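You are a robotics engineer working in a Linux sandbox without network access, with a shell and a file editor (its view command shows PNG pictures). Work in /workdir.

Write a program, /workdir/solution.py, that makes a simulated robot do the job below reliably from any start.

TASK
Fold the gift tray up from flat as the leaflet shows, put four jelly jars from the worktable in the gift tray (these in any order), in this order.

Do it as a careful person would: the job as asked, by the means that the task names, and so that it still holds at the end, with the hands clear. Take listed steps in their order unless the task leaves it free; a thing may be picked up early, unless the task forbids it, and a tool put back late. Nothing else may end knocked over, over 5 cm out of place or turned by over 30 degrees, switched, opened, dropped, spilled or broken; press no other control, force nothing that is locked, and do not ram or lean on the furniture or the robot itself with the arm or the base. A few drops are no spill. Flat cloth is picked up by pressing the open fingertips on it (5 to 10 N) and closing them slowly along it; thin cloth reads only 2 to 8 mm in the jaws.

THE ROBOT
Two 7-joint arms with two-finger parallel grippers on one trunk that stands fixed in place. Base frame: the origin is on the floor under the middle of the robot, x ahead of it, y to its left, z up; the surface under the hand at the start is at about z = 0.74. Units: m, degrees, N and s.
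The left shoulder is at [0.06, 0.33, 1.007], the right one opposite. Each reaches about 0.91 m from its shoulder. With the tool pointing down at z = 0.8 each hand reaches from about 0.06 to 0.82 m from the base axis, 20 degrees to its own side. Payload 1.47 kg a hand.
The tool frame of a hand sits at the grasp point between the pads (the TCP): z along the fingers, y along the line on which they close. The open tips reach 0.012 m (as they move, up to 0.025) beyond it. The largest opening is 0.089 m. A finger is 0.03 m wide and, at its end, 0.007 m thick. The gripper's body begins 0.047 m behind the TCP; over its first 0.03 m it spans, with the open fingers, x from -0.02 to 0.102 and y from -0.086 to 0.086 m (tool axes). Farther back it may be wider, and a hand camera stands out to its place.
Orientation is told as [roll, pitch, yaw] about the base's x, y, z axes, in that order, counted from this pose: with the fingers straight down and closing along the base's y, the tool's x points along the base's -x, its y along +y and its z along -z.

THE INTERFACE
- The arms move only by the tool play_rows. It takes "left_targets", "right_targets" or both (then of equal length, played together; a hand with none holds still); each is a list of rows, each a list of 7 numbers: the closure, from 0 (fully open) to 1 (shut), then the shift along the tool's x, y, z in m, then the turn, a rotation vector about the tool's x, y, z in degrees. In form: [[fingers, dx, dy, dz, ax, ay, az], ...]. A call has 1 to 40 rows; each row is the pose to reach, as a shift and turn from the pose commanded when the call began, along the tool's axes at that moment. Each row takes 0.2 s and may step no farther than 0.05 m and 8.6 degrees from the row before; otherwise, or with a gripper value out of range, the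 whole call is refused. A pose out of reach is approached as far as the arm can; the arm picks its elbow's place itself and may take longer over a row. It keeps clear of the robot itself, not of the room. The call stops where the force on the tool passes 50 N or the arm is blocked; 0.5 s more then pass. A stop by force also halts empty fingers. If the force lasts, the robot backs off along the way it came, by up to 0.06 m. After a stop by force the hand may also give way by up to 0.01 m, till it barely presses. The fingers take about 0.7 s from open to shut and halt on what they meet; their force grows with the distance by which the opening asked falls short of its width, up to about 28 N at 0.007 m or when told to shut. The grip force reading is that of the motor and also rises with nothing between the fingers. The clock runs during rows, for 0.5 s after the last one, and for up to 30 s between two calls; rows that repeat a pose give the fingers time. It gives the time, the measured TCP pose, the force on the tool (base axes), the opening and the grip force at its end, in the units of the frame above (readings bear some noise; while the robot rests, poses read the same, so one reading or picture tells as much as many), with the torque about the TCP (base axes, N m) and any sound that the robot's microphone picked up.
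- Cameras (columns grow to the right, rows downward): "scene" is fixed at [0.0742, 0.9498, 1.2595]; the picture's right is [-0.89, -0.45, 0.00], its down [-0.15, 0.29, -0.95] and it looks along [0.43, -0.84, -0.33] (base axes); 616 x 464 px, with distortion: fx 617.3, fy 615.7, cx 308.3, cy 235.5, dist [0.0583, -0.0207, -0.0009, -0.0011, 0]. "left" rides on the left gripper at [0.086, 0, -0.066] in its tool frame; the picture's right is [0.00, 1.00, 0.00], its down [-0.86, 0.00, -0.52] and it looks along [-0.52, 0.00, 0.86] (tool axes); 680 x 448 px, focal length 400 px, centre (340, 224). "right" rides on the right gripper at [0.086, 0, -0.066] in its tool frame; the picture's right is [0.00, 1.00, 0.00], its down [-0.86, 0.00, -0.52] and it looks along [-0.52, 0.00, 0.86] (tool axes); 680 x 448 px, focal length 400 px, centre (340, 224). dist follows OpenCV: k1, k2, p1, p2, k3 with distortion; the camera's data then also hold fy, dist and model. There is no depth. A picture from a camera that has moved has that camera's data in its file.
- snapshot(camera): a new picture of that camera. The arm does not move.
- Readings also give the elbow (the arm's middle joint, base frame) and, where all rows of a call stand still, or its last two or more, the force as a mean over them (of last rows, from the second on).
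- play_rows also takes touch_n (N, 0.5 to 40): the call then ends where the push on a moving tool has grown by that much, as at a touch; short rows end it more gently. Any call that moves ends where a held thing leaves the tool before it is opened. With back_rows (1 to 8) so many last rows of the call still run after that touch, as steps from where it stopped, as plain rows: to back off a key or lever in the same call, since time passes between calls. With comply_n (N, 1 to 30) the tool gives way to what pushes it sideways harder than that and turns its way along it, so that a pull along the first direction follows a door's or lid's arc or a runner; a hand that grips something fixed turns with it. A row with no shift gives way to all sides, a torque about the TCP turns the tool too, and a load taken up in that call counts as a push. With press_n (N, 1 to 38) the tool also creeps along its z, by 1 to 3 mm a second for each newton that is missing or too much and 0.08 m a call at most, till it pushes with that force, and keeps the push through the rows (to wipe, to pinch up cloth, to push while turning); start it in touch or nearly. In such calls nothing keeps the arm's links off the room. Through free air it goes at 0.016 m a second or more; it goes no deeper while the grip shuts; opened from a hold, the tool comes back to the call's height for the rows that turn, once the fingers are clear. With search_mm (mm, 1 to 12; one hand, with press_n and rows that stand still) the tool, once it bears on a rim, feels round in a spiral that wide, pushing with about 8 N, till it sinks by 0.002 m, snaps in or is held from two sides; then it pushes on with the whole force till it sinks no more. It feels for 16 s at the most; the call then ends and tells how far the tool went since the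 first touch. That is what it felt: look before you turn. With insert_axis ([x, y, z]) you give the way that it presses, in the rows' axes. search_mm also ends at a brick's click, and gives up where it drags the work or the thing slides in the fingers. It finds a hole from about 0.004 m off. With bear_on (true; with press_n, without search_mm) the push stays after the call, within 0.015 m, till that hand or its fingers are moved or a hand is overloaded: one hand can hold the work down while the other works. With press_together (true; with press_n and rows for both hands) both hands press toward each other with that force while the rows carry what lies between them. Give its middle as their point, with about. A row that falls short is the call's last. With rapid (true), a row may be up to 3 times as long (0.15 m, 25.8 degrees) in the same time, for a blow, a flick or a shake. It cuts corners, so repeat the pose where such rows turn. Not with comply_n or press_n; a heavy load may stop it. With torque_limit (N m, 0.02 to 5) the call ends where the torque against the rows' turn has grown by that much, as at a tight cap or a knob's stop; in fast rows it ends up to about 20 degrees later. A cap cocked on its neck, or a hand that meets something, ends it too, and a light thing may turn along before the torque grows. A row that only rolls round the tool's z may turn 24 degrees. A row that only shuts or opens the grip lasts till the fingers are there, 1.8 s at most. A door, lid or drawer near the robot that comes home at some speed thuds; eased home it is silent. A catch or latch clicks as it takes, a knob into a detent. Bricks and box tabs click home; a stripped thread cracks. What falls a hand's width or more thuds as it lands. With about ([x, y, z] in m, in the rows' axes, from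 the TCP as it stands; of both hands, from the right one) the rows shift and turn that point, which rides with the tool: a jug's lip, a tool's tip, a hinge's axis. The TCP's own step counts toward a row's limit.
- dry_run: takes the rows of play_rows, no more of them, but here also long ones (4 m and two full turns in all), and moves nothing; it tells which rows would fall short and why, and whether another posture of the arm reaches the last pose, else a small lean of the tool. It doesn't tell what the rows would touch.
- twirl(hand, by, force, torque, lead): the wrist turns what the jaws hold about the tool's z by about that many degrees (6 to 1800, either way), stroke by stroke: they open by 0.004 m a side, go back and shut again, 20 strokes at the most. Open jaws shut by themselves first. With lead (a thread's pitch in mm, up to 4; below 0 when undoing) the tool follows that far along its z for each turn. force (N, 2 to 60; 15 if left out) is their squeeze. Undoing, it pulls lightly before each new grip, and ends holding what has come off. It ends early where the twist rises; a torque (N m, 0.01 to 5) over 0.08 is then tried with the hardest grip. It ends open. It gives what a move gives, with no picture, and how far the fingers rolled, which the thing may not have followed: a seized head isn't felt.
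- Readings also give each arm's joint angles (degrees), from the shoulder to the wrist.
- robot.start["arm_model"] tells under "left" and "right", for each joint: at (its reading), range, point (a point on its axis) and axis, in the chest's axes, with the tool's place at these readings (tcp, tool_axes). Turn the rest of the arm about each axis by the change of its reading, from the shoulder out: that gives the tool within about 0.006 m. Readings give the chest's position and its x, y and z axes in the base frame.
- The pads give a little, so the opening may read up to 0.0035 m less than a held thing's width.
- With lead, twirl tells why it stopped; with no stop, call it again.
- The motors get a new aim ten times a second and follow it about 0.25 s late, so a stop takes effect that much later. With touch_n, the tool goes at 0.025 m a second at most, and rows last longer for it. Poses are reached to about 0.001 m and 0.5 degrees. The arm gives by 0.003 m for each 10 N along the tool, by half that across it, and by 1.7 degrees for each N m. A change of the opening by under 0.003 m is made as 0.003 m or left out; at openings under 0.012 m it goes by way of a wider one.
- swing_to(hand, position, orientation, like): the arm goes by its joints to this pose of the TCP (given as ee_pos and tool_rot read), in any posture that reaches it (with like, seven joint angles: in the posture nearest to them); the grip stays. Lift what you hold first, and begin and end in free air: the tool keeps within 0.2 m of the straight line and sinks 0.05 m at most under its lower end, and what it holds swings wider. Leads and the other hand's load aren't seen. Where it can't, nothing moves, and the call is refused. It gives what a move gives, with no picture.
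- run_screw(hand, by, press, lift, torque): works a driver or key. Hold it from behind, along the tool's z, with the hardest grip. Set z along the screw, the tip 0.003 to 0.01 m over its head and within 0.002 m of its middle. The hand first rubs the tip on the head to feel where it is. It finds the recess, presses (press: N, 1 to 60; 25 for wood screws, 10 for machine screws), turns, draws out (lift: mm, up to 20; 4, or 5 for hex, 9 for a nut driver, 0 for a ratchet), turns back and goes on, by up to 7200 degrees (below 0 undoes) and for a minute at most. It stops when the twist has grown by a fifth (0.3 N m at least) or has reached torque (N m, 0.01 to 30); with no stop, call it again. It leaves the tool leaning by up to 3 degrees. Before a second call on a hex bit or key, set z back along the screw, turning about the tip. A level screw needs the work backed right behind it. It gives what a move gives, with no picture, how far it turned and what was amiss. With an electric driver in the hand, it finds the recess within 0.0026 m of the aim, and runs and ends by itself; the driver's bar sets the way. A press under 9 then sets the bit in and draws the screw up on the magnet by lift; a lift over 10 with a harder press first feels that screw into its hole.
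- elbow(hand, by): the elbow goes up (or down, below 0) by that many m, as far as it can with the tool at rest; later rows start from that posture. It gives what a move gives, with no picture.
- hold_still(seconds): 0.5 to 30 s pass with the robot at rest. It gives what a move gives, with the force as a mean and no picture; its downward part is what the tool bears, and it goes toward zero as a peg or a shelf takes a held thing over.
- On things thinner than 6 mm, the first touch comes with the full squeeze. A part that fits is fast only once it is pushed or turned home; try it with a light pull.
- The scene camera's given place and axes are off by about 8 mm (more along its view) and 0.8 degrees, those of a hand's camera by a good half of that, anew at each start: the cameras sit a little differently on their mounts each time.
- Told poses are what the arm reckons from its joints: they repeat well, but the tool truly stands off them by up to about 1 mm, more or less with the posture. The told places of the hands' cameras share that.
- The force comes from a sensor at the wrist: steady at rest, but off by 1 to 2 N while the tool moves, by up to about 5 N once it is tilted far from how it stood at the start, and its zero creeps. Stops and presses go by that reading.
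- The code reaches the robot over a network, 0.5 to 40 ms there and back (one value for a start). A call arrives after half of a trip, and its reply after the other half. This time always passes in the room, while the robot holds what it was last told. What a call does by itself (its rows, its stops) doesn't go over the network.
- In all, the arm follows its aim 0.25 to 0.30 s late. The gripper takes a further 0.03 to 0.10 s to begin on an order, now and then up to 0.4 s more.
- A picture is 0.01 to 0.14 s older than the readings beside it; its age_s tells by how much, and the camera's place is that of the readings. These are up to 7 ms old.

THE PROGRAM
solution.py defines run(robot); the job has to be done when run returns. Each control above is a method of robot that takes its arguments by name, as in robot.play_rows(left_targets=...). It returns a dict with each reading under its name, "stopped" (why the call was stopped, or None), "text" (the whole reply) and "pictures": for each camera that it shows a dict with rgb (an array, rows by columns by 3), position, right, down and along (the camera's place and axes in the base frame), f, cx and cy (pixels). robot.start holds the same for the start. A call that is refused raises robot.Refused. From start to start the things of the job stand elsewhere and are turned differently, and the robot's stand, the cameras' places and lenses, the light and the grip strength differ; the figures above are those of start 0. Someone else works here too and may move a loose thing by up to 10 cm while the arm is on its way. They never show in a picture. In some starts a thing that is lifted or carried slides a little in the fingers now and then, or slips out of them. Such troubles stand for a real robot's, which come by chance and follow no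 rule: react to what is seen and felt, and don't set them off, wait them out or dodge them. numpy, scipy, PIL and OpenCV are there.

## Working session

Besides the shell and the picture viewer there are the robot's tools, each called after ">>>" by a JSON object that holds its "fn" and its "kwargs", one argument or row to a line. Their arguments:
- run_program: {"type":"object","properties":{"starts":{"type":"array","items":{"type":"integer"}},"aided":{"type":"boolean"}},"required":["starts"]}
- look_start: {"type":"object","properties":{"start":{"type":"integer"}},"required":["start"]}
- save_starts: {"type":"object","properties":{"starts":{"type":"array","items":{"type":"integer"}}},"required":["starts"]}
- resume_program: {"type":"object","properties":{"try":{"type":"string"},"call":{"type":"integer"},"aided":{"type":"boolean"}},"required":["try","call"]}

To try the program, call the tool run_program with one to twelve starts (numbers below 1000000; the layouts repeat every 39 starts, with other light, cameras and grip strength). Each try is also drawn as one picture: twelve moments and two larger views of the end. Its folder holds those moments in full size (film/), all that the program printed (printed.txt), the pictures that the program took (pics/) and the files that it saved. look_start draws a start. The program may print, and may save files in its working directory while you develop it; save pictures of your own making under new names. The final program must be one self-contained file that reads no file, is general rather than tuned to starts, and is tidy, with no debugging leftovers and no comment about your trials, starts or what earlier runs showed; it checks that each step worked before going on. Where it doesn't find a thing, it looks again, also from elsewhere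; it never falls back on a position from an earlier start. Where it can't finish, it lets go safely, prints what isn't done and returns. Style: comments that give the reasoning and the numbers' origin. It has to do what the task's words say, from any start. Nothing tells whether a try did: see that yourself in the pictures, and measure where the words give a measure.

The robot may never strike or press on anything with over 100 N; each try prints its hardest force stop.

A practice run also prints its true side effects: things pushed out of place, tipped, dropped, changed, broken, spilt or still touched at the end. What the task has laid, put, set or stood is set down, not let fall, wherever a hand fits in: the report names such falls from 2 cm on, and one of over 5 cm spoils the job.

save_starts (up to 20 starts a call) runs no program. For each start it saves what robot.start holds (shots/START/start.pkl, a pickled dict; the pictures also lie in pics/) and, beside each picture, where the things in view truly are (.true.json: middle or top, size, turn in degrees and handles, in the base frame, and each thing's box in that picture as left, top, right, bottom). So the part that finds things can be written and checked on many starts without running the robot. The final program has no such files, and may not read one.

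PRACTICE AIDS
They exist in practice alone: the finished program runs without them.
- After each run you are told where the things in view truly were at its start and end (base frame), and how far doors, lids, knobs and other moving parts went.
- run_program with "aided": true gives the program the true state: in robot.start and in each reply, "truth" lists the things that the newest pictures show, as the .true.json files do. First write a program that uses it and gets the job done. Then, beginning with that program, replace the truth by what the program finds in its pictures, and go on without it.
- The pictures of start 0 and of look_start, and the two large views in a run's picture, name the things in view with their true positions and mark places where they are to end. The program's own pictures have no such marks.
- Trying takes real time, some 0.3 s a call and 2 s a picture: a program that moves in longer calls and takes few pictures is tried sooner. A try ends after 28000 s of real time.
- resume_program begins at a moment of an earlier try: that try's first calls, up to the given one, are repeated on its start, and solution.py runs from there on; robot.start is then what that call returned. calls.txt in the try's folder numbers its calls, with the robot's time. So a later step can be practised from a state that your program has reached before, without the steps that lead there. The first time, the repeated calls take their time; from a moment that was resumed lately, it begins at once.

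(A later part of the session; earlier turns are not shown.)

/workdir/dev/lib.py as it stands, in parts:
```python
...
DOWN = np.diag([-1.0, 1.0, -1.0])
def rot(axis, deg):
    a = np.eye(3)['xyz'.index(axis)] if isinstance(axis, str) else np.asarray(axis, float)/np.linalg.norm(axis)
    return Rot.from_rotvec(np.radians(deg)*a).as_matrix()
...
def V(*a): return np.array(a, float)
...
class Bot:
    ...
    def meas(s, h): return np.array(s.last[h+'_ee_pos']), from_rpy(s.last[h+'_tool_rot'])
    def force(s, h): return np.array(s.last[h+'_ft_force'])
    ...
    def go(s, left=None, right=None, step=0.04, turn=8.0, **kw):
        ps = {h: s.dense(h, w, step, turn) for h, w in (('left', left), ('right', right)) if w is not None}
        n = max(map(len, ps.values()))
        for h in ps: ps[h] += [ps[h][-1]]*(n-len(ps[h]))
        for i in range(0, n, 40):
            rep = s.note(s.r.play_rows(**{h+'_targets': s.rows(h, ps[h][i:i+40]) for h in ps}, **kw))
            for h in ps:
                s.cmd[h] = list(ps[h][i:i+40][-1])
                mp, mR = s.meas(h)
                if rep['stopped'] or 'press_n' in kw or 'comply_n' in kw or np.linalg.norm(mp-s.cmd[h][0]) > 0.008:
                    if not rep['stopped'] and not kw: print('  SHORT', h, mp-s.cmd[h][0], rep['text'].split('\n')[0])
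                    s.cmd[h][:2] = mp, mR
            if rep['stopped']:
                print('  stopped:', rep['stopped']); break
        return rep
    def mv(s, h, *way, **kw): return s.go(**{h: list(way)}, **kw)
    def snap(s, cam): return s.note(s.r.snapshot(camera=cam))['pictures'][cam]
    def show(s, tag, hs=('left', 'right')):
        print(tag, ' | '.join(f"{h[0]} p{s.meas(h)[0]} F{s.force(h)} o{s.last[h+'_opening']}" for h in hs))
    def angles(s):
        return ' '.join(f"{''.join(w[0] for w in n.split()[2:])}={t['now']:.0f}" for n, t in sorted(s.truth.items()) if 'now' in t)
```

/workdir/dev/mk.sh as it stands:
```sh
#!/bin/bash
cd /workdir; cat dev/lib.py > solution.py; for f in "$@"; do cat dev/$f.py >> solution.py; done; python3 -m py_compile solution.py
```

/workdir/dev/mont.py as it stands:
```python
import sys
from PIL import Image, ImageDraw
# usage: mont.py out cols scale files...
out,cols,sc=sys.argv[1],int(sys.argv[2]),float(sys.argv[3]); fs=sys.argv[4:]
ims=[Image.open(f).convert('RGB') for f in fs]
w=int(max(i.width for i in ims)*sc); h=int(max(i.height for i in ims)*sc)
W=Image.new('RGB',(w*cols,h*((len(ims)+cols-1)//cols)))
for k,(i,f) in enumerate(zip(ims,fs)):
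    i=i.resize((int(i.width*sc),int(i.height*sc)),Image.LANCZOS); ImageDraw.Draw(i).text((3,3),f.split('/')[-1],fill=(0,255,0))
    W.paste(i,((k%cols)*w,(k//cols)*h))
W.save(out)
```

View /workdir/dev/a.png

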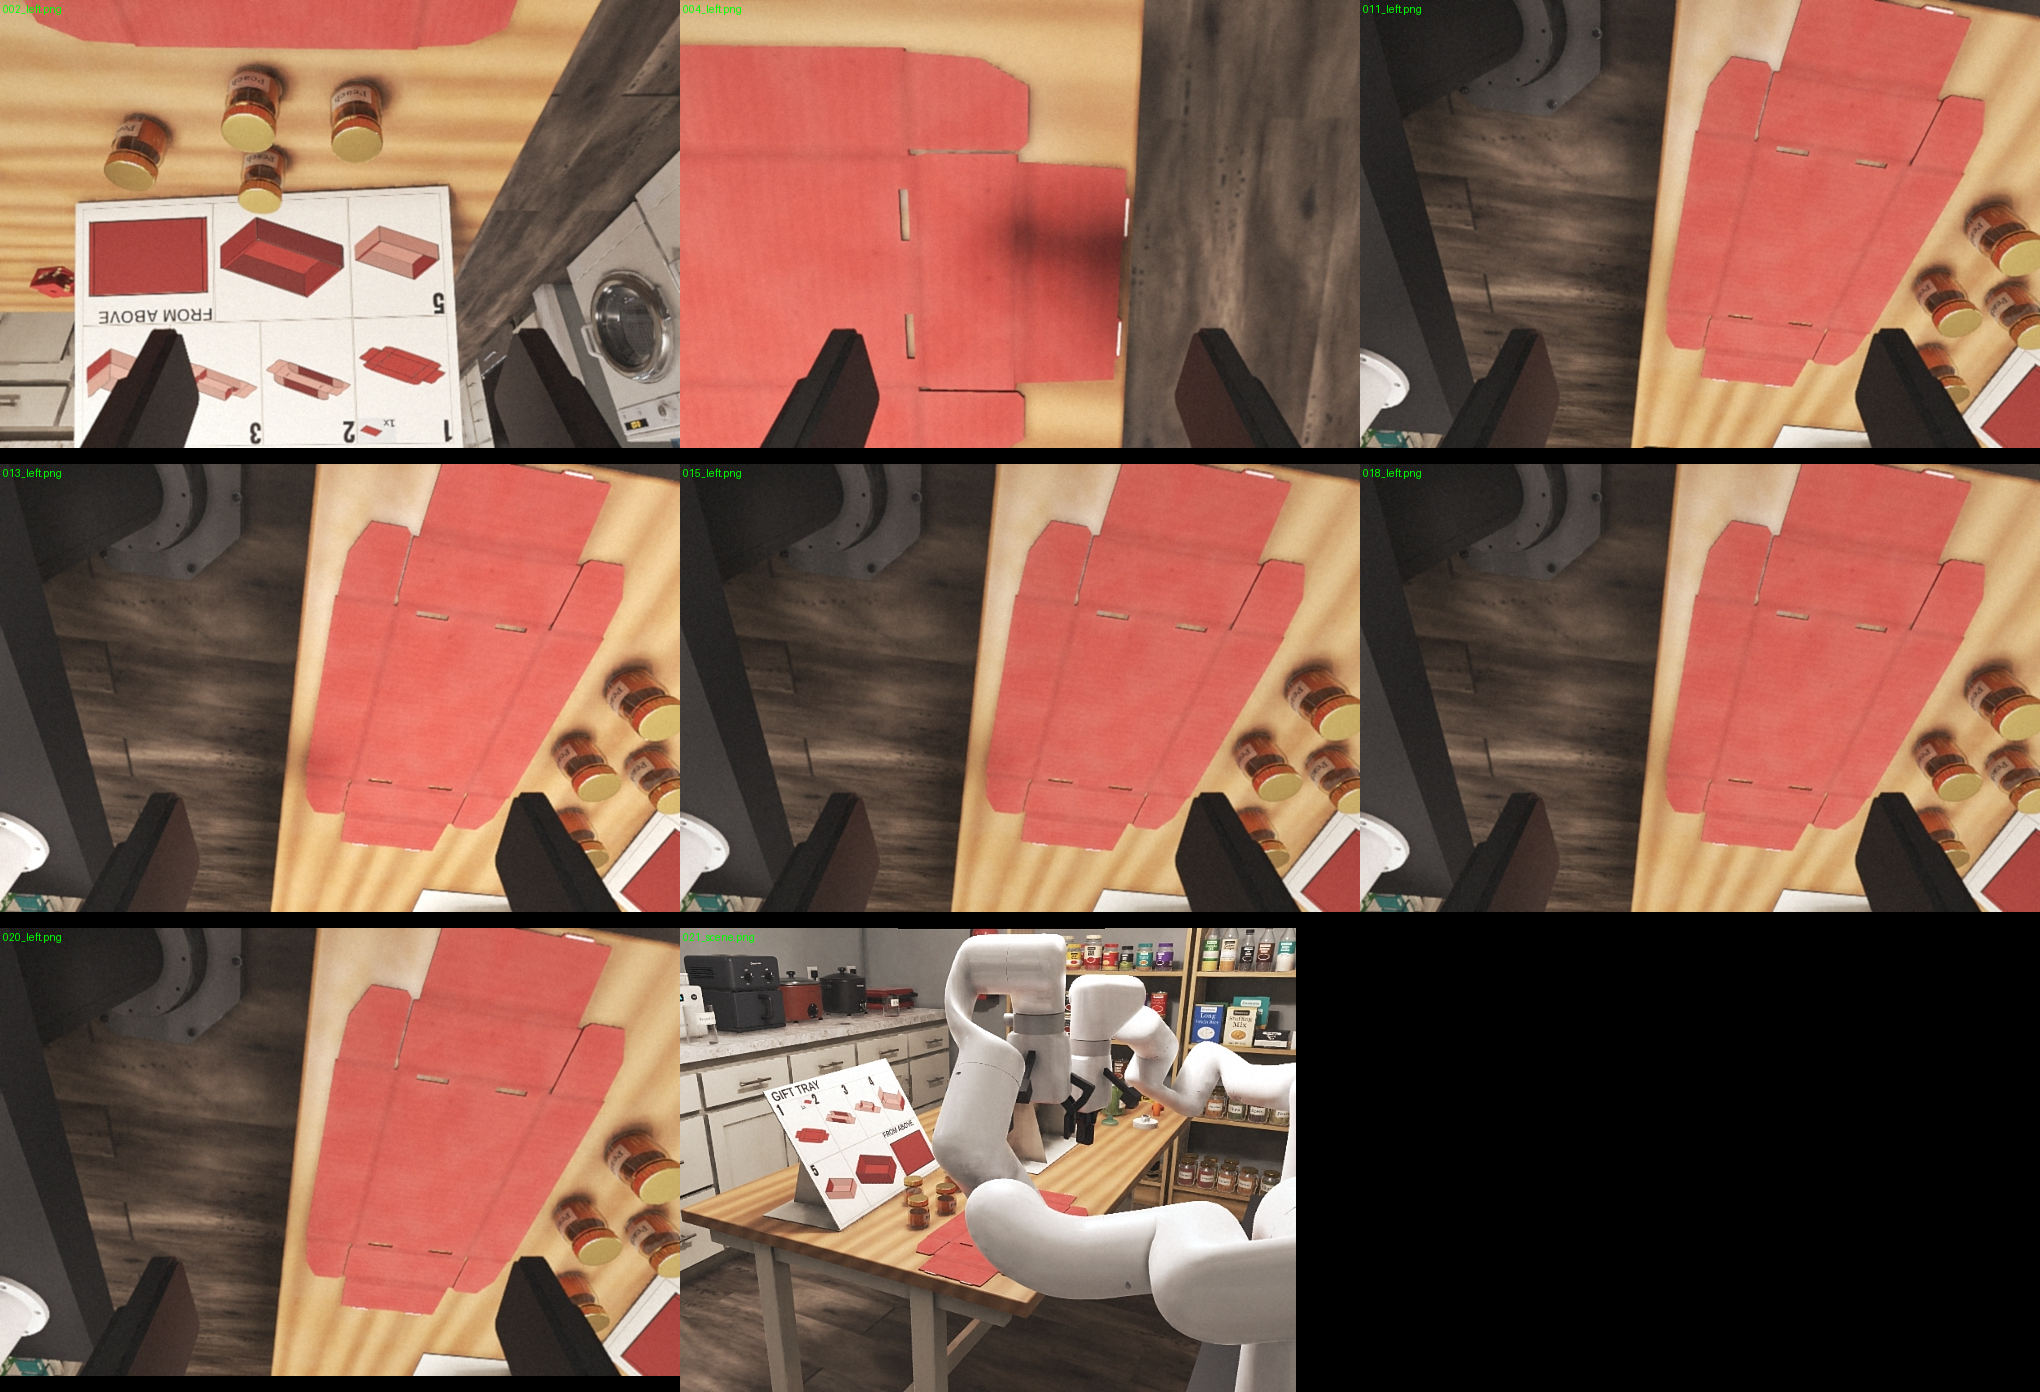

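```bash
cd /workdir
cat > dev/e2.py <<'E'
def run(robot):
    b = Bot(robot)
    b.go(left=[(V(0.42,0.10,0.98), rot('x',-85)@DOWN@rot('y',0), 0)], right=[(V(0.50,-0.12,0.93), DOWN, 0)])
    b.snap('left')
    b.mv('left', (V(0.47,0.10,0.95), rot('z',-31)@rot('x',-90)@DOWN, 0))
    b.mv('right', (V(0.40,-0.10,0.93), DOWN, 0))
    b.snap('left')
    b.mv('right', (None,None, 1),(None,None,1),(None,None,1)); b.snap('left')
    b.mv('right', (None, rot('z',-90)@DOWN, 1)); b.snap('left')
    b.mv('right', (None,None, 0.5),(None,None,0.5),(None,None,0.5)); b.snap('left')
    b.mv('right', (None,None, 0),(None,None,0),(None,None,0)); b.snap('left'); b.show('')
E
dev/mk.sh e2
```

```text
(no output)
```

>>> {"fn": "run_program", "kwargs": {
  "starts": [0]
}}

```text
start 0: the program ran to its end; ended at 13 s after 13 calls; force stops 0; side effects: none; picture: runs/005_start0/film.png
truly, at the start (base frame, m): gift tray middle [0.564, -0.047, 0.741], turned -91.0 degrees; jelly jar middle [0.733, 0.012, 0.768], turned -73.0 degrees; gift tray inside top [0.568, -0.047, 0.743], turned -91.0 degrees; jelly jar middle [0.806, -0.077, 0.768], turned -88.0 degrees; jelly jar middle [0.769, -0.182, 0.768], turned -62.0 degrees; jelly jar middle [0.72, -0.071, 0.768], turned -85.0 degrees; gift tray right front ear middle [0.47, -0.18, 0.741], turned to 0.0 degrees (shut 90.0, open 0.0); gift tray left front ear middle [0.474, 0.089, 0.741], turned to 0.0 degrees (shut 90.0, open 0.0); gift tray left wall top middle [0.567, 0.118, 0.741], turned to 0.0 degrees (shut 90.0, open 0.0); gift tray left outer wall middle [0.566, 0.088, 0.741], turned to 0.0 degrees (shut 90.0, open 0.0); gift tray right wall top middle [0.562, -0.212, 0.741], turned to 0.0 degrees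 (shut 90.0, open 0.0); gift tray left inner wall middle [0.567, 0.147, 0.741], turned to 0.0 degrees (shut 90.0, open 0.0); gift tray right inner wall middle [0.561, -0.241, 0.741], turned to 0.0 degrees (shut 90.0, open 0.0); gift tray right outer wall middle [0.562, -0.182, 0.741], turned to 0.0 degrees (shut 90.0, open 0.0); gift tray front wall middle [0.471, -0.046, 0.741], turned to 0.0 degrees (shut 90.0, open 0.0); gift tray left back ear middle [0.658, 0.086, 0.741], turned to 0.0 degrees (shut 90.0, open 0.0)
truly, at the end (base frame, m): gift tray middle [0.564, -0.047, 0.741], turned -91.0 degrees; jelly jar middle [0.733, 0.012, 0.768], turned -73.0 degrees; gift tray inside top [0.568, -0.047, 0.743], turned -91.0 degrees; jelly jar middle [0.72, -0.071, 0.768], turned -85.0 degrees; gift tray front wall middle [0.471, -0.046, 0.741], turned to 0.0 degrees (shut 90.0, open 0.0); gift tray left front ear middle [0.474, 0.089, 0.741], turned to 0.0 degrees (shut 90.0, open 0.0); gift tray right front ear middle [0.47, -0.18, 0.741], turned to 0.0 degrees (shut 90.0, open 0.0); gift tray left outer wall middle [0.566, 0.088, 0.741], turned to 0.0 degrees (shut 90.0, open 0.0); gift tray left wall top middle [0.567, 0.118, 0.741], turned to 0.0 degrees (shut 90.0, open 0.0); gift tray left inner wall middle [0.567, 0.147, 0.741], turned to 0.0 degrees (shut 90.0, open 0.0); gift tray right outer wall middle [0.562, -0.182, 0.741], turned to 0.0 degrees (shut 90.0, open 0.0); gift tray right wall top middle [0.562, -0.212, 0.741], turned to 0.0 degrees (shut 90.0, open 0.0); gift tray left back ear middle [0.658, 0.086, 0.741], turned to 0.0 degrees (shut 90.0, open 0.0); gift tray right inner wall middle [0.561, -0.241, 0.741], turned to 0.0 degrees (shut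 90.0, open 0.0); gift tray back wall middle [0.657, -0.048, 0.741], turned to 0.0 degrees (shut 90.0, open 0.0); gift tray right back ear middle [0.654, -0.183, 0.741], turned to 0.0 degrees (shut 90.0, open 0.0)
truly, parts that move: gift tray right front ear turns from 90 (shut) to 0 (open) degrees: 0 at the start, 0 to 0 on the way, 0 at the end; gift tray left front ear turns from 90 (shut) to 0 (open) degrees: 0 at the start, 0 to 0 on the way, 0 at the end; gift tray left wall top turns from 90 (shut) to 0 (open) degrees: 0 at the start, 0 to 0 on the way, 0 at the end; gift tray left outer wall turns from 90 (shut) to 0 (open) degrees: 0 at the start, 0 to 0 on the way, 0 at the end; gift tray right wall top turns from 90 (shut) to 0 (open) degrees: 0 at the start, 0 to 0 on the way, 0 at the end; gift tray left inner wall turns from 90 (shut) to 0 (open) degrees: 0 at the start, 0 to 0 on the way, 0 at the end; gift tray right inner wall turns from 90 (shut) to 0 (open) degrees: 0 at the start, 0 to 0 on the way, 0 at the end; gift tray right outer wall turns from 90 (shut) to 0 (open) degrees: 0 at the start, 0 to 0 on the way, 0 at the end
 l p[0.4704 0.1001 0.9495] F[ 0.6  0.  -0.3] o0.0888 | r p[ 0.4004 -0.1     0.9294] F[ 0.1  0.2 -0.2] o0.0888
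```

```bash
cd /workdir; python3 dev/mont.py dev/a.png 3 0.9 $(ls runs/005_start0/pics/*.png | grep -v 000_)
```

```text
(no output)
```

View /workdir/dev/a.png

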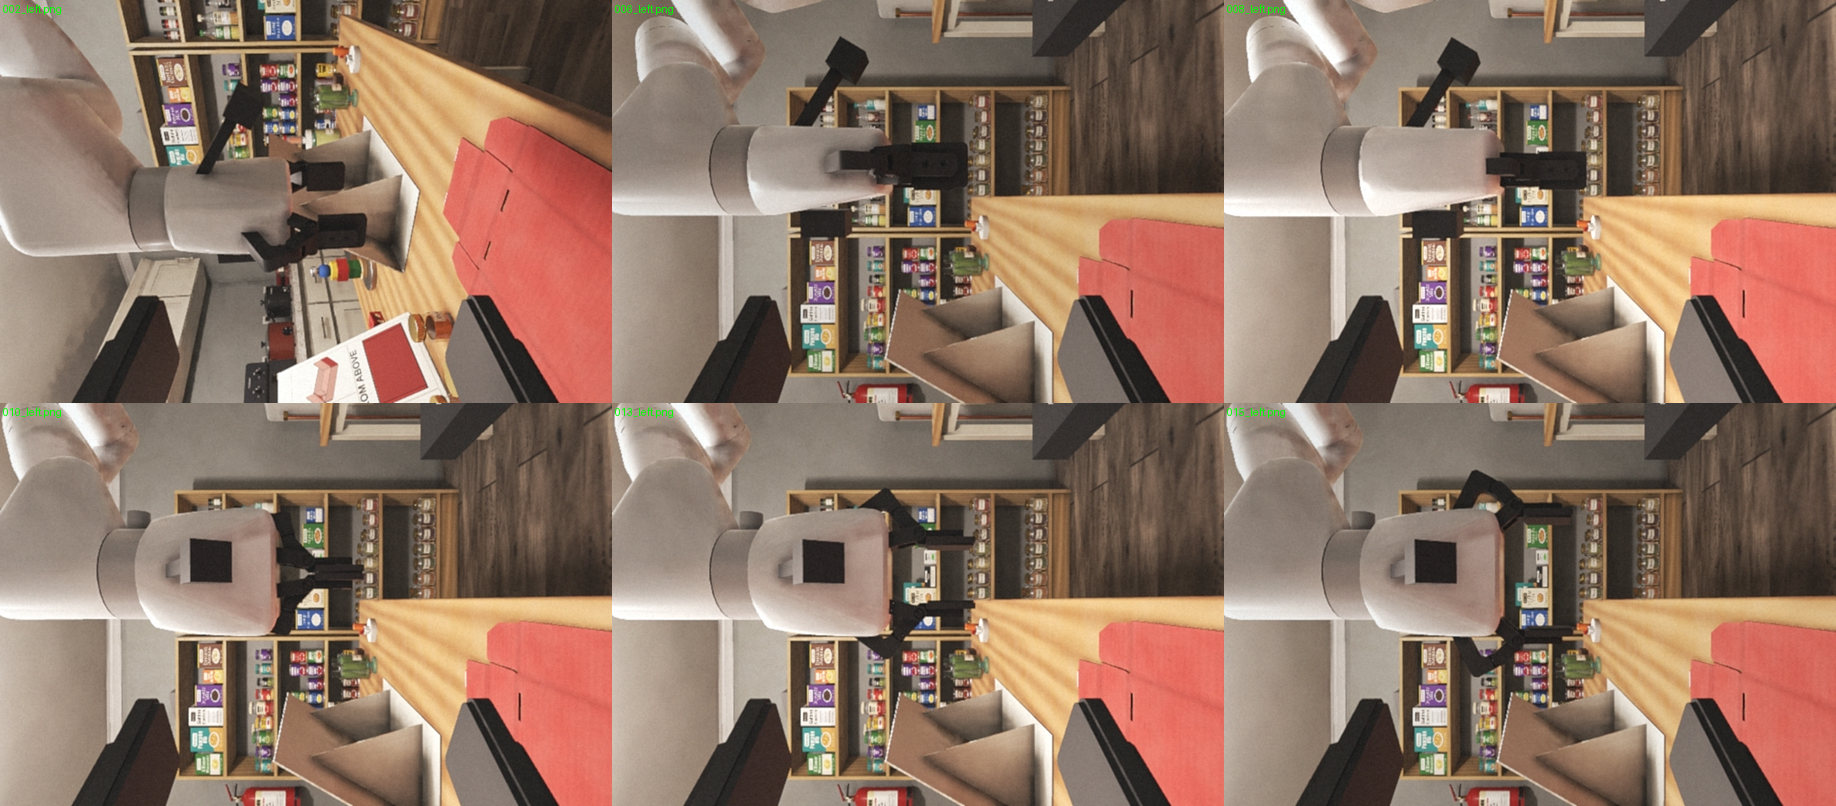

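```bash
cd /workdir; python3 - <<'E'
from PIL import Image
import numpy as np
W=Image.new('RGB',(1500,800))
for k,(n,box) in enumerate([('008',(260,120,420,250)),('010',(260,100,420,270)),('013',(260,80,420,290))]):
    im=Image.open(f'runs/005_start0/pics/{n}_left.png').convert('RGB').crop(box)
    a=(np.array(im)/255.)**0.5*255
    im=Image.fromarray(a.astype('uint8')).rotate(-90,expand=True); im=im.resize((int(im.width*3),int(im.height*3)),Image.BICUBIC)
    W.paste(im,([0,390,900][k],0))
W.crop((0,0,1500,480)).save('dev/a.png')
E
cat runs/005_start0/pics/010_left.json
```

```text
{"position": [0.4299, 0.2008, 0.9482], "right": [0.0, -0.0018, -1.0], "down": [1.0, 0.0071, 0.0], "along": [0.0071, -1.0, 0.0018], "f": 399.9, "cx": 340.0, "cy": 224.0, "age_s": 0.024}
```

View /workdir/dev/a.png

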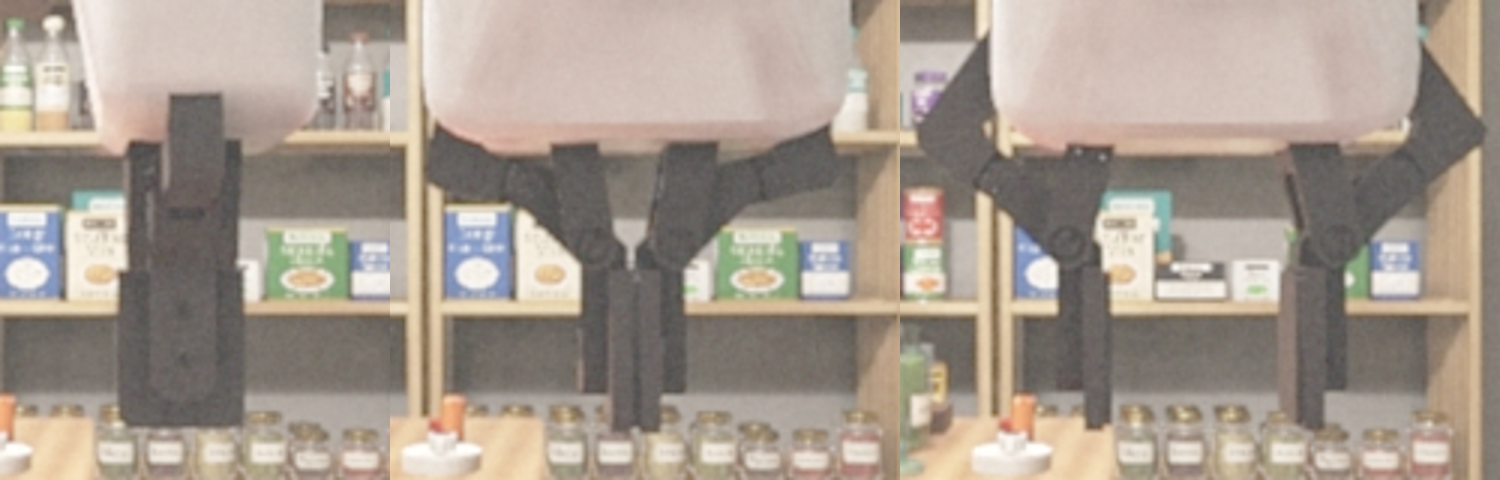

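```bash
cd /workdir
cat > dev/tr.py <<'E'
TIP = 0.0246; ZT = 0.74
class Tray:
    def __init__(s, b): s.b = b; s.update()
    def update(s):
        g = s.b.truth['gift tray']; s.c = V(*g['centre'][:2], ZT)
        s.th = (g['yaw']+90+90) % 180-90
        s.R = rot('z', s.th)
    def P(s, x, y, z): return s.c + s.R@V(x, y, z)
    def tip(s, x, y, z, R=DOWN, g=1, off=(0,0,0)):
        Rw = s.R@R
        return (s.P(x, y, z) - Rw@(V(0, 0, TIP)+V(*off)), Rw, g)
def yaw(a): return rot('z', a)@DOWN
E
cat > dev/e3.py <<'E'
def run(robot):
    b = Bot(robot); T = Tray(b)
    b.go(left=[T.tip(0.03,0.08,0.03)], right=[T.tip(-0.142,-0.08,0.03)])
    b.snap('scene')
    b.mv('left', T.tip(0.03,0.08,0.004)); b.mv('left', T.tip(0.03,0.08,-0.004), touch_n=3, step=0.002)
    b.mv('left', (None,), (None,), (None,), (None,), press_n=20, bear_on=True); b.show('hold')
    b.mv('right', T.tip(-0.142,-0.08,0.004)); b.mv('right', T.tip(-0.142,-0.08,-0.004), touch_n=2, step=0.002); b.show('table')
    z0 = b.meas('right')[0][2]-TIP-ZT+0.0005
    b.mv('right', T.tip(-0.142,-0.08,z0)); b.show('up')
    b.mv('right', T.tip(-0.128,-0.08,z0), touch_n=3, step=0.001); b.show('edge')
    p = T.R.T@(b.meas('right')[0]-T.c); r = -p[0]-0.015-0.0664; print('r', r)
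    def arc(a, rr): return T.tip(-0.0664-rr*np.cos(np.radians(a))-0.015, -0.08, z0+rr*np.sin(np.radians(a)))
    for a in (0, 3, 6, 10, 15, 20, 30):
        b.mv('right', arc(a, r-0.0006-a*0.00005), step=0.003); print(a, b.force('right'), b.force('left'), b.truth['gift tray front wall']['now'], b.truth['gift tray']['centre'])
    b.snap('scene'); print(b.angles())
    b.mv('right', arc(30, r+0.02)); b.snap('scene'); print(b.angles())
    robot.hold_still(seconds=3); b.snap('scene'); print(b.angles())
E
dev/mk.sh tr e3
```

```text
(no output)
```

>>> {"fn": "run_program", "kwargs": {
  "starts": [0],
  "aided": true
}}

```text
start 0: the program ran to its end; ended at 21 s after 21 calls; force stops 0; side effects: gift is still touched; picture: runs/006_start0/film.png
truly, at the start (base frame, m): gift tray middle [0.564, -0.047, 0.741], turned -91.0 degrees; jelly jar middle [0.733, 0.012, 0.768], turned -73.0 degrees; gift tray inside top [0.568, -0.047, 0.743], turned -91.0 degrees; jelly jar middle [0.806, -0.077, 0.768], turned -88.0 degrees; jelly jar middle [0.769, -0.182, 0.768], turned -62.0 degrees; jelly jar middle [0.72, -0.071, 0.768], turned -85.0 degrees; gift tray right front ear middle [0.47, -0.18, 0.741], turned to 0.0 degrees (shut 90.0, open 0.0); gift tray left front ear middle [0.474, 0.089, 0.741], turned to 0.0 degrees (shut 90.0, open 0.0); gift tray left wall top middle [0.567, 0.118, 0.741], turned to 0.0 degrees (shut 90.0, open 0.0); gift tray left outer wall middle [0.566, 0.088, 0.741], turned to 0.0 degrees (shut 90.0, open 0.0); gift tray right wall top middle [0.562, -0.212, 0.741], turned to 0.0 degrees (shut 90.0, open 0.0); gift tray left inner wall middle [0.567, 0.147, 0.741], turned to 0.0 degrees (shut 90.0, open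 0.0); gift tray right inner wall middle [0.561, -0.241, 0.741], turned to 0.0 degrees (shut 90.0, open 0.0); gift tray right outer wall middle [0.562, -0.182, 0.741], turned to 0.0 degrees (shut 90.0, open 0.0); gift tray front wall middle [0.471, -0.046, 0.741], turned to 0.0 degrees (shut 90.0, open 0.0); gift tray left back ear middle [0.658, 0.086, 0.741], turned to 0.0 degrees (shut 90.0, open 0.0)
truly, at the end (base frame, m): gift tray middle [0.566, -0.048, 0.741], turned -91.0 degrees; jelly jar middle [0.733, 0.012, 0.768], turned -73.0 degrees; gift tray inside top [0.57, -0.048, 0.743], turned -91.0 degrees; jelly jar middle [0.806, -0.077, 0.768], turned -88.0 degrees; jelly jar middle [0.769, -0.182, 0.768], turned -62.0 degrees; jelly jar middle [0.72, -0.071, 0.768], turned -85.0 degrees; gift tray left outer wall middle [0.569, 0.087, 0.742], turned to 0.0 degrees (shut 90.0, open 0.0); gift tray left back ear middle [0.66, 0.085, 0.742], turned to 0.0 degrees (shut 90.0, open 0.0); gift tray left wall top middle [0.569, 0.117, 0.742], turned to -0.0 degrees (shut 90.0, open 0.0); gift tray right front ear middle [0.472, -0.181, 0.742], turned to 0.0 degrees (shut 90.0, open 0.0); gift tray back wall middle [0.66, -0.05, 0.742], turned to 0.0 degrees (shut 90.0, open 0.0); gift tray front wall middle [0.473, -0.047, 0.742], turned to 0.0 degrees (shut 90.0, open 0.0); gift tray left inner wall middle [0.57, 0.146, 0.742], turned to -0.0 degrees (shut 90.0, open 0.0); gift tray left front ear middle [0.477, 0.088, 0.742], turned to 0.0 degrees (shut 90.0, open 0.0); gift tray right outer wall middle [0.564, -0.183, 0.742], turned to 0.0 degrees (shut 90.0, open 0.0); gift tray right wall top middle [0.564, -0.213, 0.742], turned to -0.0 degrees (shut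 90.0, open 0.0)
truly, parts that move: gift tray right front ear turns from 90 (shut) to 0 (open) degrees: 0 at the start, 0 to 0 on the way, 0 at the end; gift tray left front ear turns from 90 (shut) to 0 (open) degrees: 0 at the start, 0 to 0 on the way, 0 at the end; gift tray left wall top turns from 90 (shut) to 0 (open) degrees: 0 at the start, 0 to 0 on the way, -0 at the end; gift tray left outer wall turns from 90 (shut) to 0 (open) degrees: 0 at the start, 0 to 0 on the way, 0 at the end; gift tray right wall top turns from 90 (shut) to 0 (open) degrees: 0 at the start, 0 to 0 on the way, -0 at the end; gift tray left inner wall turns from 90 (shut) to 0 (open) degrees: 0 at the start, 0 to 0 on the way, -0 at the end; gift tray right inner wall turns from 90 (shut) to 0 (open) degrees: 0 at the start, 0 to 0 on the way, 0 at the end; gift tray right outer wall turns from 90 (shut) to 0 (open) degrees: 0 at the start, 0 to 0 on the way, 0 at the end
  stopped: stopped in row 2 (left hand): the force on the tool changed by as much as was asked; the commanded pose now lies on the row's line, as far along as the tool got
hold l p[0.5977 0.0313 0.7671] F[-6.6  3.6 19.2] o0.0 | r p[ 0.4206 -0.1241  0.7945] F[-0.1  0.1  0. ] o0.0
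  stopped: stopped in row 4 (right hand): the force on the tool changed by as much as was asked; the commanded pose now lies on the row's line, as far along as the tool got
table l p[0.5978 0.0312 0.7671] F[-6.4  3.4 18.9] o0.0 | r p[ 0.4205 -0.1239  0.7646] F[ 0.1  0.  -0.2] o0.0
up l p[0.5979 0.0312 0.7671] F[-6.4  3.6 19. ] o0.0 | r p[ 0.4207 -0.1249  0.7647] F[ 0.   0.1 -0.4] o0.0
  stopped: stopped in row 10 (right hand): the force on the tool changed by as much as was asked; the commanded pose now lies on the row's line, as far along as the tool got
edge l p[0.5979 0.0312 0.7671] F[-6.2  3.4 19. ] o0.0 | r p[ 0.4285 -0.1247  0.765 ] F[ 0.   0.1 -0.3] o0.0
r 0.05272331071351402
0 [ 0.   0.  -0.1] [-6.1  3.4 18.8] 0.0 [0.566, -0.048, 0.741]
3 [-0.1  0.1 -0.2] [-6.2  3.4 18.8] 0.0 [0.566, -0.048, 0.741]
6 [-0.2  0.2 -0.6] [-6.1  3.5 19. ] 0.0 [0.566, -0.048, 0.741]
10 [-0.1  0.  -0.1] [-5.9  3.2 18.8] 0.0 [0.566, -0.048, 0.741]
15 [-0.2  0.3 -0.4] [-5.8  3.1 18.6] 0.0 [0.566, -0.048, 0.741]
20 [ 0.   0.  -0.3] [-5.7  3.2 18.6] 0.0 [0.566, -0.048, 0.741]
30 [-0.1 -0.1 -0.2] [-5.8  3.2 18.6] 0.0 [0.566, -0.048, 0.741]
bw=0 fw=0 lbe=0 lfe=0 liw=-0 low=0 lwt=-0 rfe=0 riw=0 row=0 rwt=-0
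bw=0 fw=0 lbe=0 lfe=0 liw=-0 low=0 lwt=-0 rfe=0 riw=0 row=0 rwt=-0
bw=0 fw=0 lbe=0 lfe=0 liw=-0 low=0 lwt=-0 rfe=0 riw=0 row=0 rwt=-0
```

```bash
cd /workdir; sed -i "s/print('  stopped:', rep\['stopped'\]); break/print('  stop:', rep['stopped'][11:75]) if 'as much as was asked' not in rep['stopped'] else None; break/" dev/lib.py
cat > dev/e3.py <<'E'
def run(robot):
    b = Bot(robot); T = Tray(b)
    b.go(left=[T.tip(0.03,0.08,0.03)], right=[T.tip(-0.142,-0.08,0.03)])
    b.snap('scene')
    b.mv('left', T.tip(0.03,0.08,0.004)); b.show('above', ['left'])
    for z in (0.002,0.001,0,-0.001,-0.002,-0.003):
        b.mv('left', T.tip(0.03,0.08,z)); b.show(z, ['left'])
    print(b.truth['gift tray'])
    b.mv('right', T.tip(-0.142,-0.08,0.004)); b.mv('right', T.tip(-0.142,-0.08,-0.004), touch_n=2, step=0.002); b.show('table')
    z0 = b.meas('right')[0][2]-TIP-ZT+0.0003
    x=-0.138
    while x<-0.128:
        b.mv('right', T.tip(x,-0.08,z0)); b.show(round(x,4), ['right']); 
        if b.force('right')[0]<-3: break
        x+=0.0007
    r = -x-0.015-0.0664; print('r', r)
    def arc(a, rr): return T.tip(-0.0664-rr*np.cos(np.radians(a))-0.015, -0.08, z0+rr*np.sin(np.radians(a)))
    for a in (0, 3, 6, 10, 15, 20, 30):
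        b.mv('right', arc(a, r-a*0.00005), step=0.003); print(a, b.force('right'), b.force('left'), b.truth['gift tray front wall']['now'], b.truth['gift tray']['centre'])
    b.snap('scene'); print(b.angles())
    b.mv('right', arc(30, r+0.02)); b.snap('scene'); print(b.angles())
    robot.hold_still(seconds=3); b.snap('scene'); print(b.angles())
E
dev/mk.sh tr e3
```

```text
(no output)
```

>>> {"fn": "run_program", "kwargs": {
  "starts": [0],
  "aided": true
}}

```text
start 0: the program ran to its end; ended at 31 s after 38 calls; force stops 0; side effects: gift is still touched; picture: runs/007_start0/film.png
truly, at the start (base frame, m): gift tray middle [0.564, -0.047, 0.741], turned -91.0 degrees; jelly jar middle [0.733, 0.012, 0.768], turned -73.0 degrees; gift tray inside top [0.568, -0.047, 0.743], turned -91.0 degrees; jelly jar middle [0.806, -0.077, 0.768], turned -88.0 degrees; jelly jar middle [0.769, -0.182, 0.768], turned -62.0 degrees; jelly jar middle [0.72, -0.071, 0.768], turned -85.0 degrees; gift tray right front ear middle [0.47, -0.18, 0.741], turned to 0.0 degrees (shut 90.0, open 0.0); gift tray left front ear middle [0.474, 0.089, 0.741], turned to 0.0 degrees (shut 90.0, open 0.0); gift tray left wall top middle [0.567, 0.118, 0.741], turned to 0.0 degrees (shut 90.0, open 0.0); gift tray left outer wall middle [0.566, 0.088, 0.741], turned to 0.0 degrees (shut 90.0, open 0.0); gift tray right wall top middle [0.562, -0.212, 0.741], turned to 0.0 degrees (shut 90.0, open 0.0); gift tray left inner wall middle [0.567, 0.147, 0.741], turned to 0.0 degrees (shut 90.0, open 0.0); gift tray right inner wall middle [0.561, -0.241, 0.741], turned to 0.0 degrees (shut 90.0, open 0.0); gift tray right outer wall middle [0.562, -0.182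, 0.741], turned to 0.0 degrees (shut 90.0, open 0.0); gift tray front wall middle [0.471, -0.046, 0.741], turned to 0.0 degrees (shut 90.0, open 0.0); gift tray left back ear middle [0.658, 0.086, 0.741], turned to 0.0 degrees (shut 90.0, open 0.0)
truly, at the end (base frame, m): gift tray middle [0.569, -0.047, 0.741], turned -90.0 degrees; jelly jar middle [0.733, 0.012, 0.768], turned -73.0 degrees; gift tray inside top [0.573, -0.047, 0.743], turned -90.0 degrees; jelly jar middle [0.806, -0.077, 0.768], turned -88.0 degrees; jelly jar middle [0.769, -0.182, 0.768], turned -62.0 degrees; jelly jar middle [0.72, -0.071, 0.768], turned -85.0 degrees; gift tray left outer wall middle [0.569, 0.088, 0.742], turned to 0.0 degrees (shut 90.0, open 0.0); gift tray left back ear middle [0.66, 0.088, 0.742], turned to 0.0 degrees (shut 90.0, open 0.0); gift tray left wall top middle [0.569, 0.118, 0.742], turned to -0.0 degrees (shut 90.0, open 0.0); gift tray right front ear middle [0.478, -0.182, 0.742], turned to 0.0 degrees (shut 90.0, open 0.0); gift tray back wall middle [0.663, -0.046, 0.742], turned to 0.0 degrees (shut 90.0, open 0.0); gift tray front wall middle [0.476, -0.047, 0.741], turned to -0.0 degrees (shut 90.0, open 0.0); gift tray left inner wall middle [0.568, 0.147, 0.742], turned to -0.0 degrees (shut 90.0, open 0.0); gift tray left front ear middle [0.477, 0.087, 0.742], turned to 0.0 degrees (shut 90.0, open 0.0); gift tray right outer wall middle [0.57, -0.182, 0.742], turned to 0.0 degrees (shut 90.0, open 0.0); gift tray right wall top middle [0.57, -0.212, 0.742], turned to -0.0 degrees (shut 90.0, open 0.0)
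truly, parts that move: gift tray right front ear turns from 90 (shut) to 0 (open) degrees: 0 at the start, 0 to 0 on the way, 0 at the end; gift tray left front ear turns from 90 (shut) to 0 (open) degrees: 0 at the start, 0 to 0 on the way, 0 at the end; gift tray left wall top turns from 90 (shut) to 0 (open) degrees: 0 at the start, 0 to 0 on the way, -0 at the end; gift tray left outer wall turns from 90 (shut) to 0 (open) degrees: 0 at the start, 0 to 0 on the way, 0 at the end; gift tray right wall top turns from 90 (shut) to 0 (open) degrees: 0 at the start, 0 to 0 on the way, -0 at the end; gift tray left inner wall turns from 90 (shut) to 0 (open) degrees: 0 at the start, 0 to 0 on the way, -0 at the end; gift tray right inner wall turns from 90 (shut) to 0 (open) degrees: 0 at the start, 0 to 0 on the way, 0 at the end; gift tray right outer wall turns from 90 (shut) to 0 (open) degrees: 0 at the start, 0 to 0 on the way, 0 at the end
above l p[0.5961 0.0326 0.7699] F[ 0.3 -0.2  0.1] o0.0
0.002 l p[0.5957 0.0323 0.7675] F[ 0.2 -0.4  1.6] o0.0
0.001 l p[0.5957 0.0323 0.7674] F[-1.2  0.4  4.2] o0.0
0 l p[0.5957 0.0323 0.7674] F[-2.   0.8  5.9] o0.0
-0.001 l p[0.5958 0.0323 0.7673] F[-2.9  1.3  7.4] o0.0
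-0.002 l p[0.5961 0.0321 0.7673] F[-3.2  1.5  8.9] o0.0
-0.003 l p[0.5961 0.0321 0.7673] F[-3.7  1.4 10.4] o0.0
{'name': 'gift tray', 'centre': [0.565, -0.047, 0.741], 'size': [0.216, 0.133, 0.003], 'yaw': -91.0, 'tilt': 0, 'foot_top_z': [0.74, 0.743]}
table l p[0.596  0.0325 0.7676] F[-0.1  0.1  0.2] o0.0 | r p[ 0.421  -0.1243  0.7647] F[-1.1 -0.7  2.3] o0.0
-0.138 r p[ 0.4237 -0.1243  0.7646] F[-0.5  0.5 -0.2] o0.0
-0.1373 r p[ 0.4254 -0.1249  0.7648] F[-0.1  0.2 -0.2] o0.0
-0.1366 r p[ 0.4254 -0.1248  0.7648] F[ 0.   0.4 -0.1] o0.0
-0.1359 r p[ 0.426  -0.1243  0.7647] F[-0.1  0.  -0.1] o0.0
-0.1352 r p[ 0.4273 -0.1248  0.7645] F[ 0.1  0.1 -0.3] o0.0
-0.1345 r p[ 0.4276 -0.1239  0.7646] F[-0.2  0.4  0. ] o0.0
-0.1338 r p[ 0.4281 -0.1249  0.7647] F[ 0.2  0.4 -0.3] o0.0
-0.1331 r p[ 0.4288 -0.1242  0.7645] F[-0.2  0.1 -0.4] o0.0
-0.1324 r p[ 0.4299 -0.124   0.7645] F[-0.2  0.1 -0.1] o0.0
-0.1317 r p[ 0.4303 -0.1249  0.7645] F[-0.3  0.1 -0.5] o0.0
-0.131 r p[ 0.4312 -0.1245  0.7645] F[-0.2 -0.3  0.2] o0.0
-0.1303 r p[ 0.4312 -0.1245  0.7645] F[-0.1  0.1  0. ] o0.0
-0.1296 r p[ 0.4329 -0.1251  0.765 ] F[-0.4  0.2  0. ] o0.0
-0.1289 r p[ 0.4329 -0.125   0.765 ] F[-0.2  0.2 -0.3] o0.0
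-0.1282 r p[ 0.4335 -0.1247  0.7646] F[ 0.2 -0.1 -0.1] o0.0
r 0.04609999999999992
0 [-0.3  0.   0. ] [-0.1  0.   0.6] -0.0 [0.569, -0.047, 0.742]
3 [-0.1 -0.1 -0.2] [-0.2  0.1  0.6] -0.0 [0.569, -0.047, 0.741]
6 [ 0.  -0.1 -0.3] [-0.3  0.1  0.7] -0.0 [0.569, -0.047, 0.741]
10 [ 0.1  0.1 -0.1] [-0.2  0.1  0.5] -0.0 [0.569, -0.047, 0.741]
15 [ 0.1 -0.1 -0.1] [-0.4  0.1  0.6] -0.0 [0.569, -0.047, 0.741]
20 [ 0.2 -0.3 -0.1] [-0.3  0.2  0.3] -0.0 [0.569, -0.047, 0.741]
30 [-0.3  0.1 -0.2] [-0.2  0.   0.7] -0.0 [0.569, -0.047, 0.741]
bw=0 fw=-0 lbe=0 lfe=0 liw=-0 low=0 lwt=-0 rfe=0 riw=0 row=0 rwt=-0
bw=0 fw=-0 lbe=0 lfe=0 liw=-0 low=0 lwt=-0 rfe=0 riw=0 row=0 rwt=-0
bw=0 fw=-0 lbe=0 lfe=0 liw=-0 low=0 lwt=-0 rfe=0 riw=0 row=0 rwt=-0
```

```bash
cd /workdir
cat > dev/e3.py <<'E'
def run(robot):
    b = Bot(robot); T = Tray(b)
    b.go(left=[T.tip(0.03,0.08,0.03)], right=[T.tip(-0.142,-0.08,0.03)])
    b.snap('scene')
    b.mv('left', T.tip(0.03,0.08,0.003))
    b.mv('left', (None,), (None,), (None,), (None,), press_n=15, bear_on=True); b.show('hold')
    b.mv('right', T.tip(-0.142,-0.08,0.004)); b.mv('right', T.tip(-0.142,-0.08,-0.004), touch_n=2, step=0.002); b.show('table')
    z0 = b.meas('right')[0][2]-TIP-ZT+0.0003
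    x=-0.135
    while x<-0.122:
        b.mv('right', T.tip(x,-0.08,z0)); b.show(round(x,4)); 
        if b.force('right')[0]<-3: break
        x+=0.001
    r = -x-0.015-0.0664; print('r', r)
    def arc(a, rr): return T.tip(-0.0664-rr*np.cos(np.radians(a))-0.015, -0.08, z0+rr*np.sin(np.radians(a)))
    for a in (0, 3, 6, 10, 15, 20, 30):
        b.mv('right', arc(a, r-a*0.00005), step=0.003); print(a, b.force('right'), b.force('left'), b.truth['gift tray front wall']['now'], b.truth['gift tray']['centre'])
    b.snap('scene'); print(b.angles())
    b.mv('right', arc(30, r+0.02)); b.snap('scene'); print(b.angles())
    robot.hold_still(seconds=3); b.snap('scene'); print(b.angles())
E
dev/mk.sh tr e3
```

```text
(no output)
```

>>> {"fn": "run_program", "kwargs": {
  "starts": [0],
  "aided": true
}}

```text
start 0: the program ran to its end; ended at 23 s after 25 calls; force stops 0; side effects: gift is still touched; picture: runs/008_start0/film.png
truly, at the start (base frame, m): gift tray middle [0.564, -0.047, 0.741], turned -91.0 degrees; jelly jar middle [0.733, 0.012, 0.768], turned -73.0 degrees; gift tray inside top [0.568, -0.047, 0.743], turned -91.0 degrees; jelly jar middle [0.806, -0.077, 0.768], turned -88.0 degrees; jelly jar middle [0.769, -0.182, 0.768], turned -62.0 degrees; jelly jar middle [0.72, -0.071, 0.768], turned -85.0 degrees; gift tray right front ear middle [0.47, -0.18, 0.741], turned to 0.0 degrees (shut 90.0, open 0.0); gift tray left front ear middle [0.474, 0.089, 0.741], turned to 0.0 degrees (shut 90.0, open 0.0); gift tray left wall top middle [0.567, 0.118, 0.741], turned to 0.0 degrees (shut 90.0, open 0.0); gift tray left outer wall middle [0.566, 0.088, 0.741], turned to 0.0 degrees (shut 90.0, open 0.0); gift tray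 right wall top middle [0.562, -0.212, 0.741], turned to 0.0 degrees (shut 90.0, open 0.0); gift tray left inner wall middle [0.567, 0.147, 0.741], turned to 0.0 degrees (shut 90.0, open 0.0); gift tray right inner wall middle [0.561, -0.241, 0.741], turned to 0.0 degrees (shut 90.0, open 0.0); gift tray right outer wall middle [0.562, -0.182, 0.741], turned to 0.0 degrees (shut 90.0, open 0.0); gift tray front wall middle [0.471, -0.046, 0.741], turned to 0.0 degrees (shut 90.0, open 0.0); gift tray left back ear middle [0.658, 0.086, 0.741], turned to 0.0 degrees (shut 90.0, open 0.0)
truly, at the end (base frame, m): gift tray middle [0.569, -0.049, 0.741], turned -90.0 degrees; jelly jar middle [0.733, 0.012, 0.768], turned -73.0 degrees; gift tray inside top [0.573, -0.049, 0.743], turned -90.0 degrees; jelly jar middle [0.806, -0.077, 0.768], turned -88.0 degrees; jelly jar middle [0.769, -0.182, 0.768], turned -62.0 degrees; jelly jar middle [0.72, -0.071, 0.768], turned -85.0 degrees; gift tray left outer wall middle [0.569, 0.086, 0.742], turned to 0.0 degrees (shut 90.0, open 0.0); gift tray left back ear middle [0.66, 0.086, 0.742], turned to 0.0 degrees (shut 90.0, open 0.0); gift tray left wall top middle [0.569, 0.116, 0.742], turned to -0.0 degrees (shut 90.0, open 0.0); gift tray right front ear middle [0.477, -0.183, 0.742], turned to 0.0 degrees (shut 90.0, open 0.0); gift tray back wall middle [0.662, -0.049, 0.742], turned to 0.0 degrees (shut 90.0, open 0.0); gift tray front wall middle [0.475, -0.049, 0.742], turned to 1.4 degrees (shut 90.0, open 0.0); gift tray left inner wall middle [0.569, 0.145, 0.742], turned to -0.0 degrees (shut 90.0, open 0.0); gift tray left front ear middle [0.477, 0.086, 0.742], turned to 0.0 degrees (shut 90.0, open 0.0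); gift tray right outer wall middle [0.569, -0.184, 0.742], turned to 0.0 degrees (shut 90.0, open 0.0); gift tray right wall top middle [0.569, -0.214, 0.742], turned to 0.0 degrees (shut 90.0, open 0.0)
truly, parts that move: gift tray right front ear turns from 90 (shut) to 0 (open) degrees: 0 at the start, 0 to 0 on the way, 0 at the end; gift tray left front ear turns from 90 (shut) to 0 (open) degrees: 0 at the start, 0 to 0 on the way, 0 at the end; gift tray left wall top turns from 90 (shut) to 0 (open) degrees: 0 at the start, 0 to 0 on the way, -0 at the end; gift tray left outer wall turns from 90 (shut) to 0 (open) degrees: 0 at the start, 0 to 0 on the way, 0 at the end; gift tray right wall top turns from 90 (shut) to 0 (open) degrees: 0 at the start, 0 to 0 on the way, 0 at the end; gift tray left inner wall turns from 90 (shut) to 0 (open) degrees: 0 at the start, 0 to 0 on the way, -0 at the end; gift tray right inner wall turns from 90 (shut) to 0 (open) degrees: 0 at the start, 0 to 0 on the way, 0 at the end; gift tray right outer wall turns from 90 (shut) to 0 (open) degrees: 0 at the start, 0 to 0 on the way, 0 at the end
hold l p[0.597  0.031  0.7671] F[-4.9  3.2 14.7] o0.0 | r p[ 0.4202 -0.1242  0.7948] F[ 0.1  0.2 -0.4] o0.0
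table l p[0.5971 0.0309 0.7671] F[-4.9  2.6 14.8] o0.0 | r p[ 0.4201 -0.1246  0.7645] F[-0.2  0.  -0.3] o0.0
-0.135 l p[0.5971 0.0308 0.7671] F[-4.6  2.6 14.4] o0.0 | r p[ 0.4273 -0.1245  0.7647] F[-0.4  0.4  0.7] o0.0
-0.134 l p[0.5972 0.0308 0.7671] F[-4.8  2.3 14.8] o0.0 | r p[ 0.4286 -0.1239  0.7648] F[-0.2  0.4 -0.1] o0.0
-0.133 l p[0.5972 0.0308 0.7671] F[-4.8  2.4 14.7] o0.0 | r p[ 0.4298 -0.1241  0.765 ] F[-0.1  0.2 -0.4] o0.0
-0.132 l p[0.5973 0.0308 0.7671] F[-4.4  2.4 14.6] o0.0 | r p[ 0.4305 -0.1248  0.765 ] F[-0.9 -0.1  0.1] o0.0
-0.131 l p[0.5975 0.0307 0.7671] F[-4.2  2.2 14.4] o0.0 | r p[ 0.4311 -0.1239  0.7646] F[-1.6 -0.3  0.4] o0.0
-0.13 l p[0.5976 0.0306 0.7672] F[-3.4  1.7 13.9] o0.0 | r p[ 0.4319 -0.1243  0.7651] F[-2.1 -0.2  0. ] o0.0
-0.129 l p[0.5981 0.0305 0.7672] F[-2.3  1.4 13.4] o0.0 | r p[ 0.4332 -0.1248  0.7649] F[-3.1 -0.9  0.5] o0.0
r 0.0476
0 [-2.6 -1.1  0.2] [-2.6  1.7 14.7] -0.0 [0.568, -0.049, 0.741]
3 [-1.6 -0.9 -0.7] [-2.4  1.6 14.6] 1.1 [0.568, -0.049, 0.741]
6 [-0.7  0.1 -0.3] [-2.3  1.6 14.4] 1.4 [0.569, -0.049, 0.741]
10 [ 0.1  0.2 -0.2] [-2.7  1.8 14.7] 1.4 [0.569, -0.049, 0.741]
15 [ 0.1  0.  -0.3] [-2.6  1.7 14.7] 1.4 [0.569, -0.049, 0.741]
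20 [ 0.1  0.  -0.4] [-2.7  1.6 14.7] 1.4 [0.569, -0.049, 0.741]
30 [ 0.   0.  -0.4] [-2.7  1.8 14.6] 1.4 [0.569, -0.049, 0.741]
bw=0 fw=1 lbe=0 lfe=0 liw=-0 low=0 lwt=-0 rfe=0 riw=0 row=0 rwt=0
bw=0 fw=1 lbe=0 lfe=0 liw=-0 low=0 lwt=-0 rfe=0 riw=0 row=0 rwt=0
bw=0 fw=1 lbe=0 lfe=0 liw=-0 low=0 lwt=-0 rfe=0 riw=0 row=0 rwt=0
```

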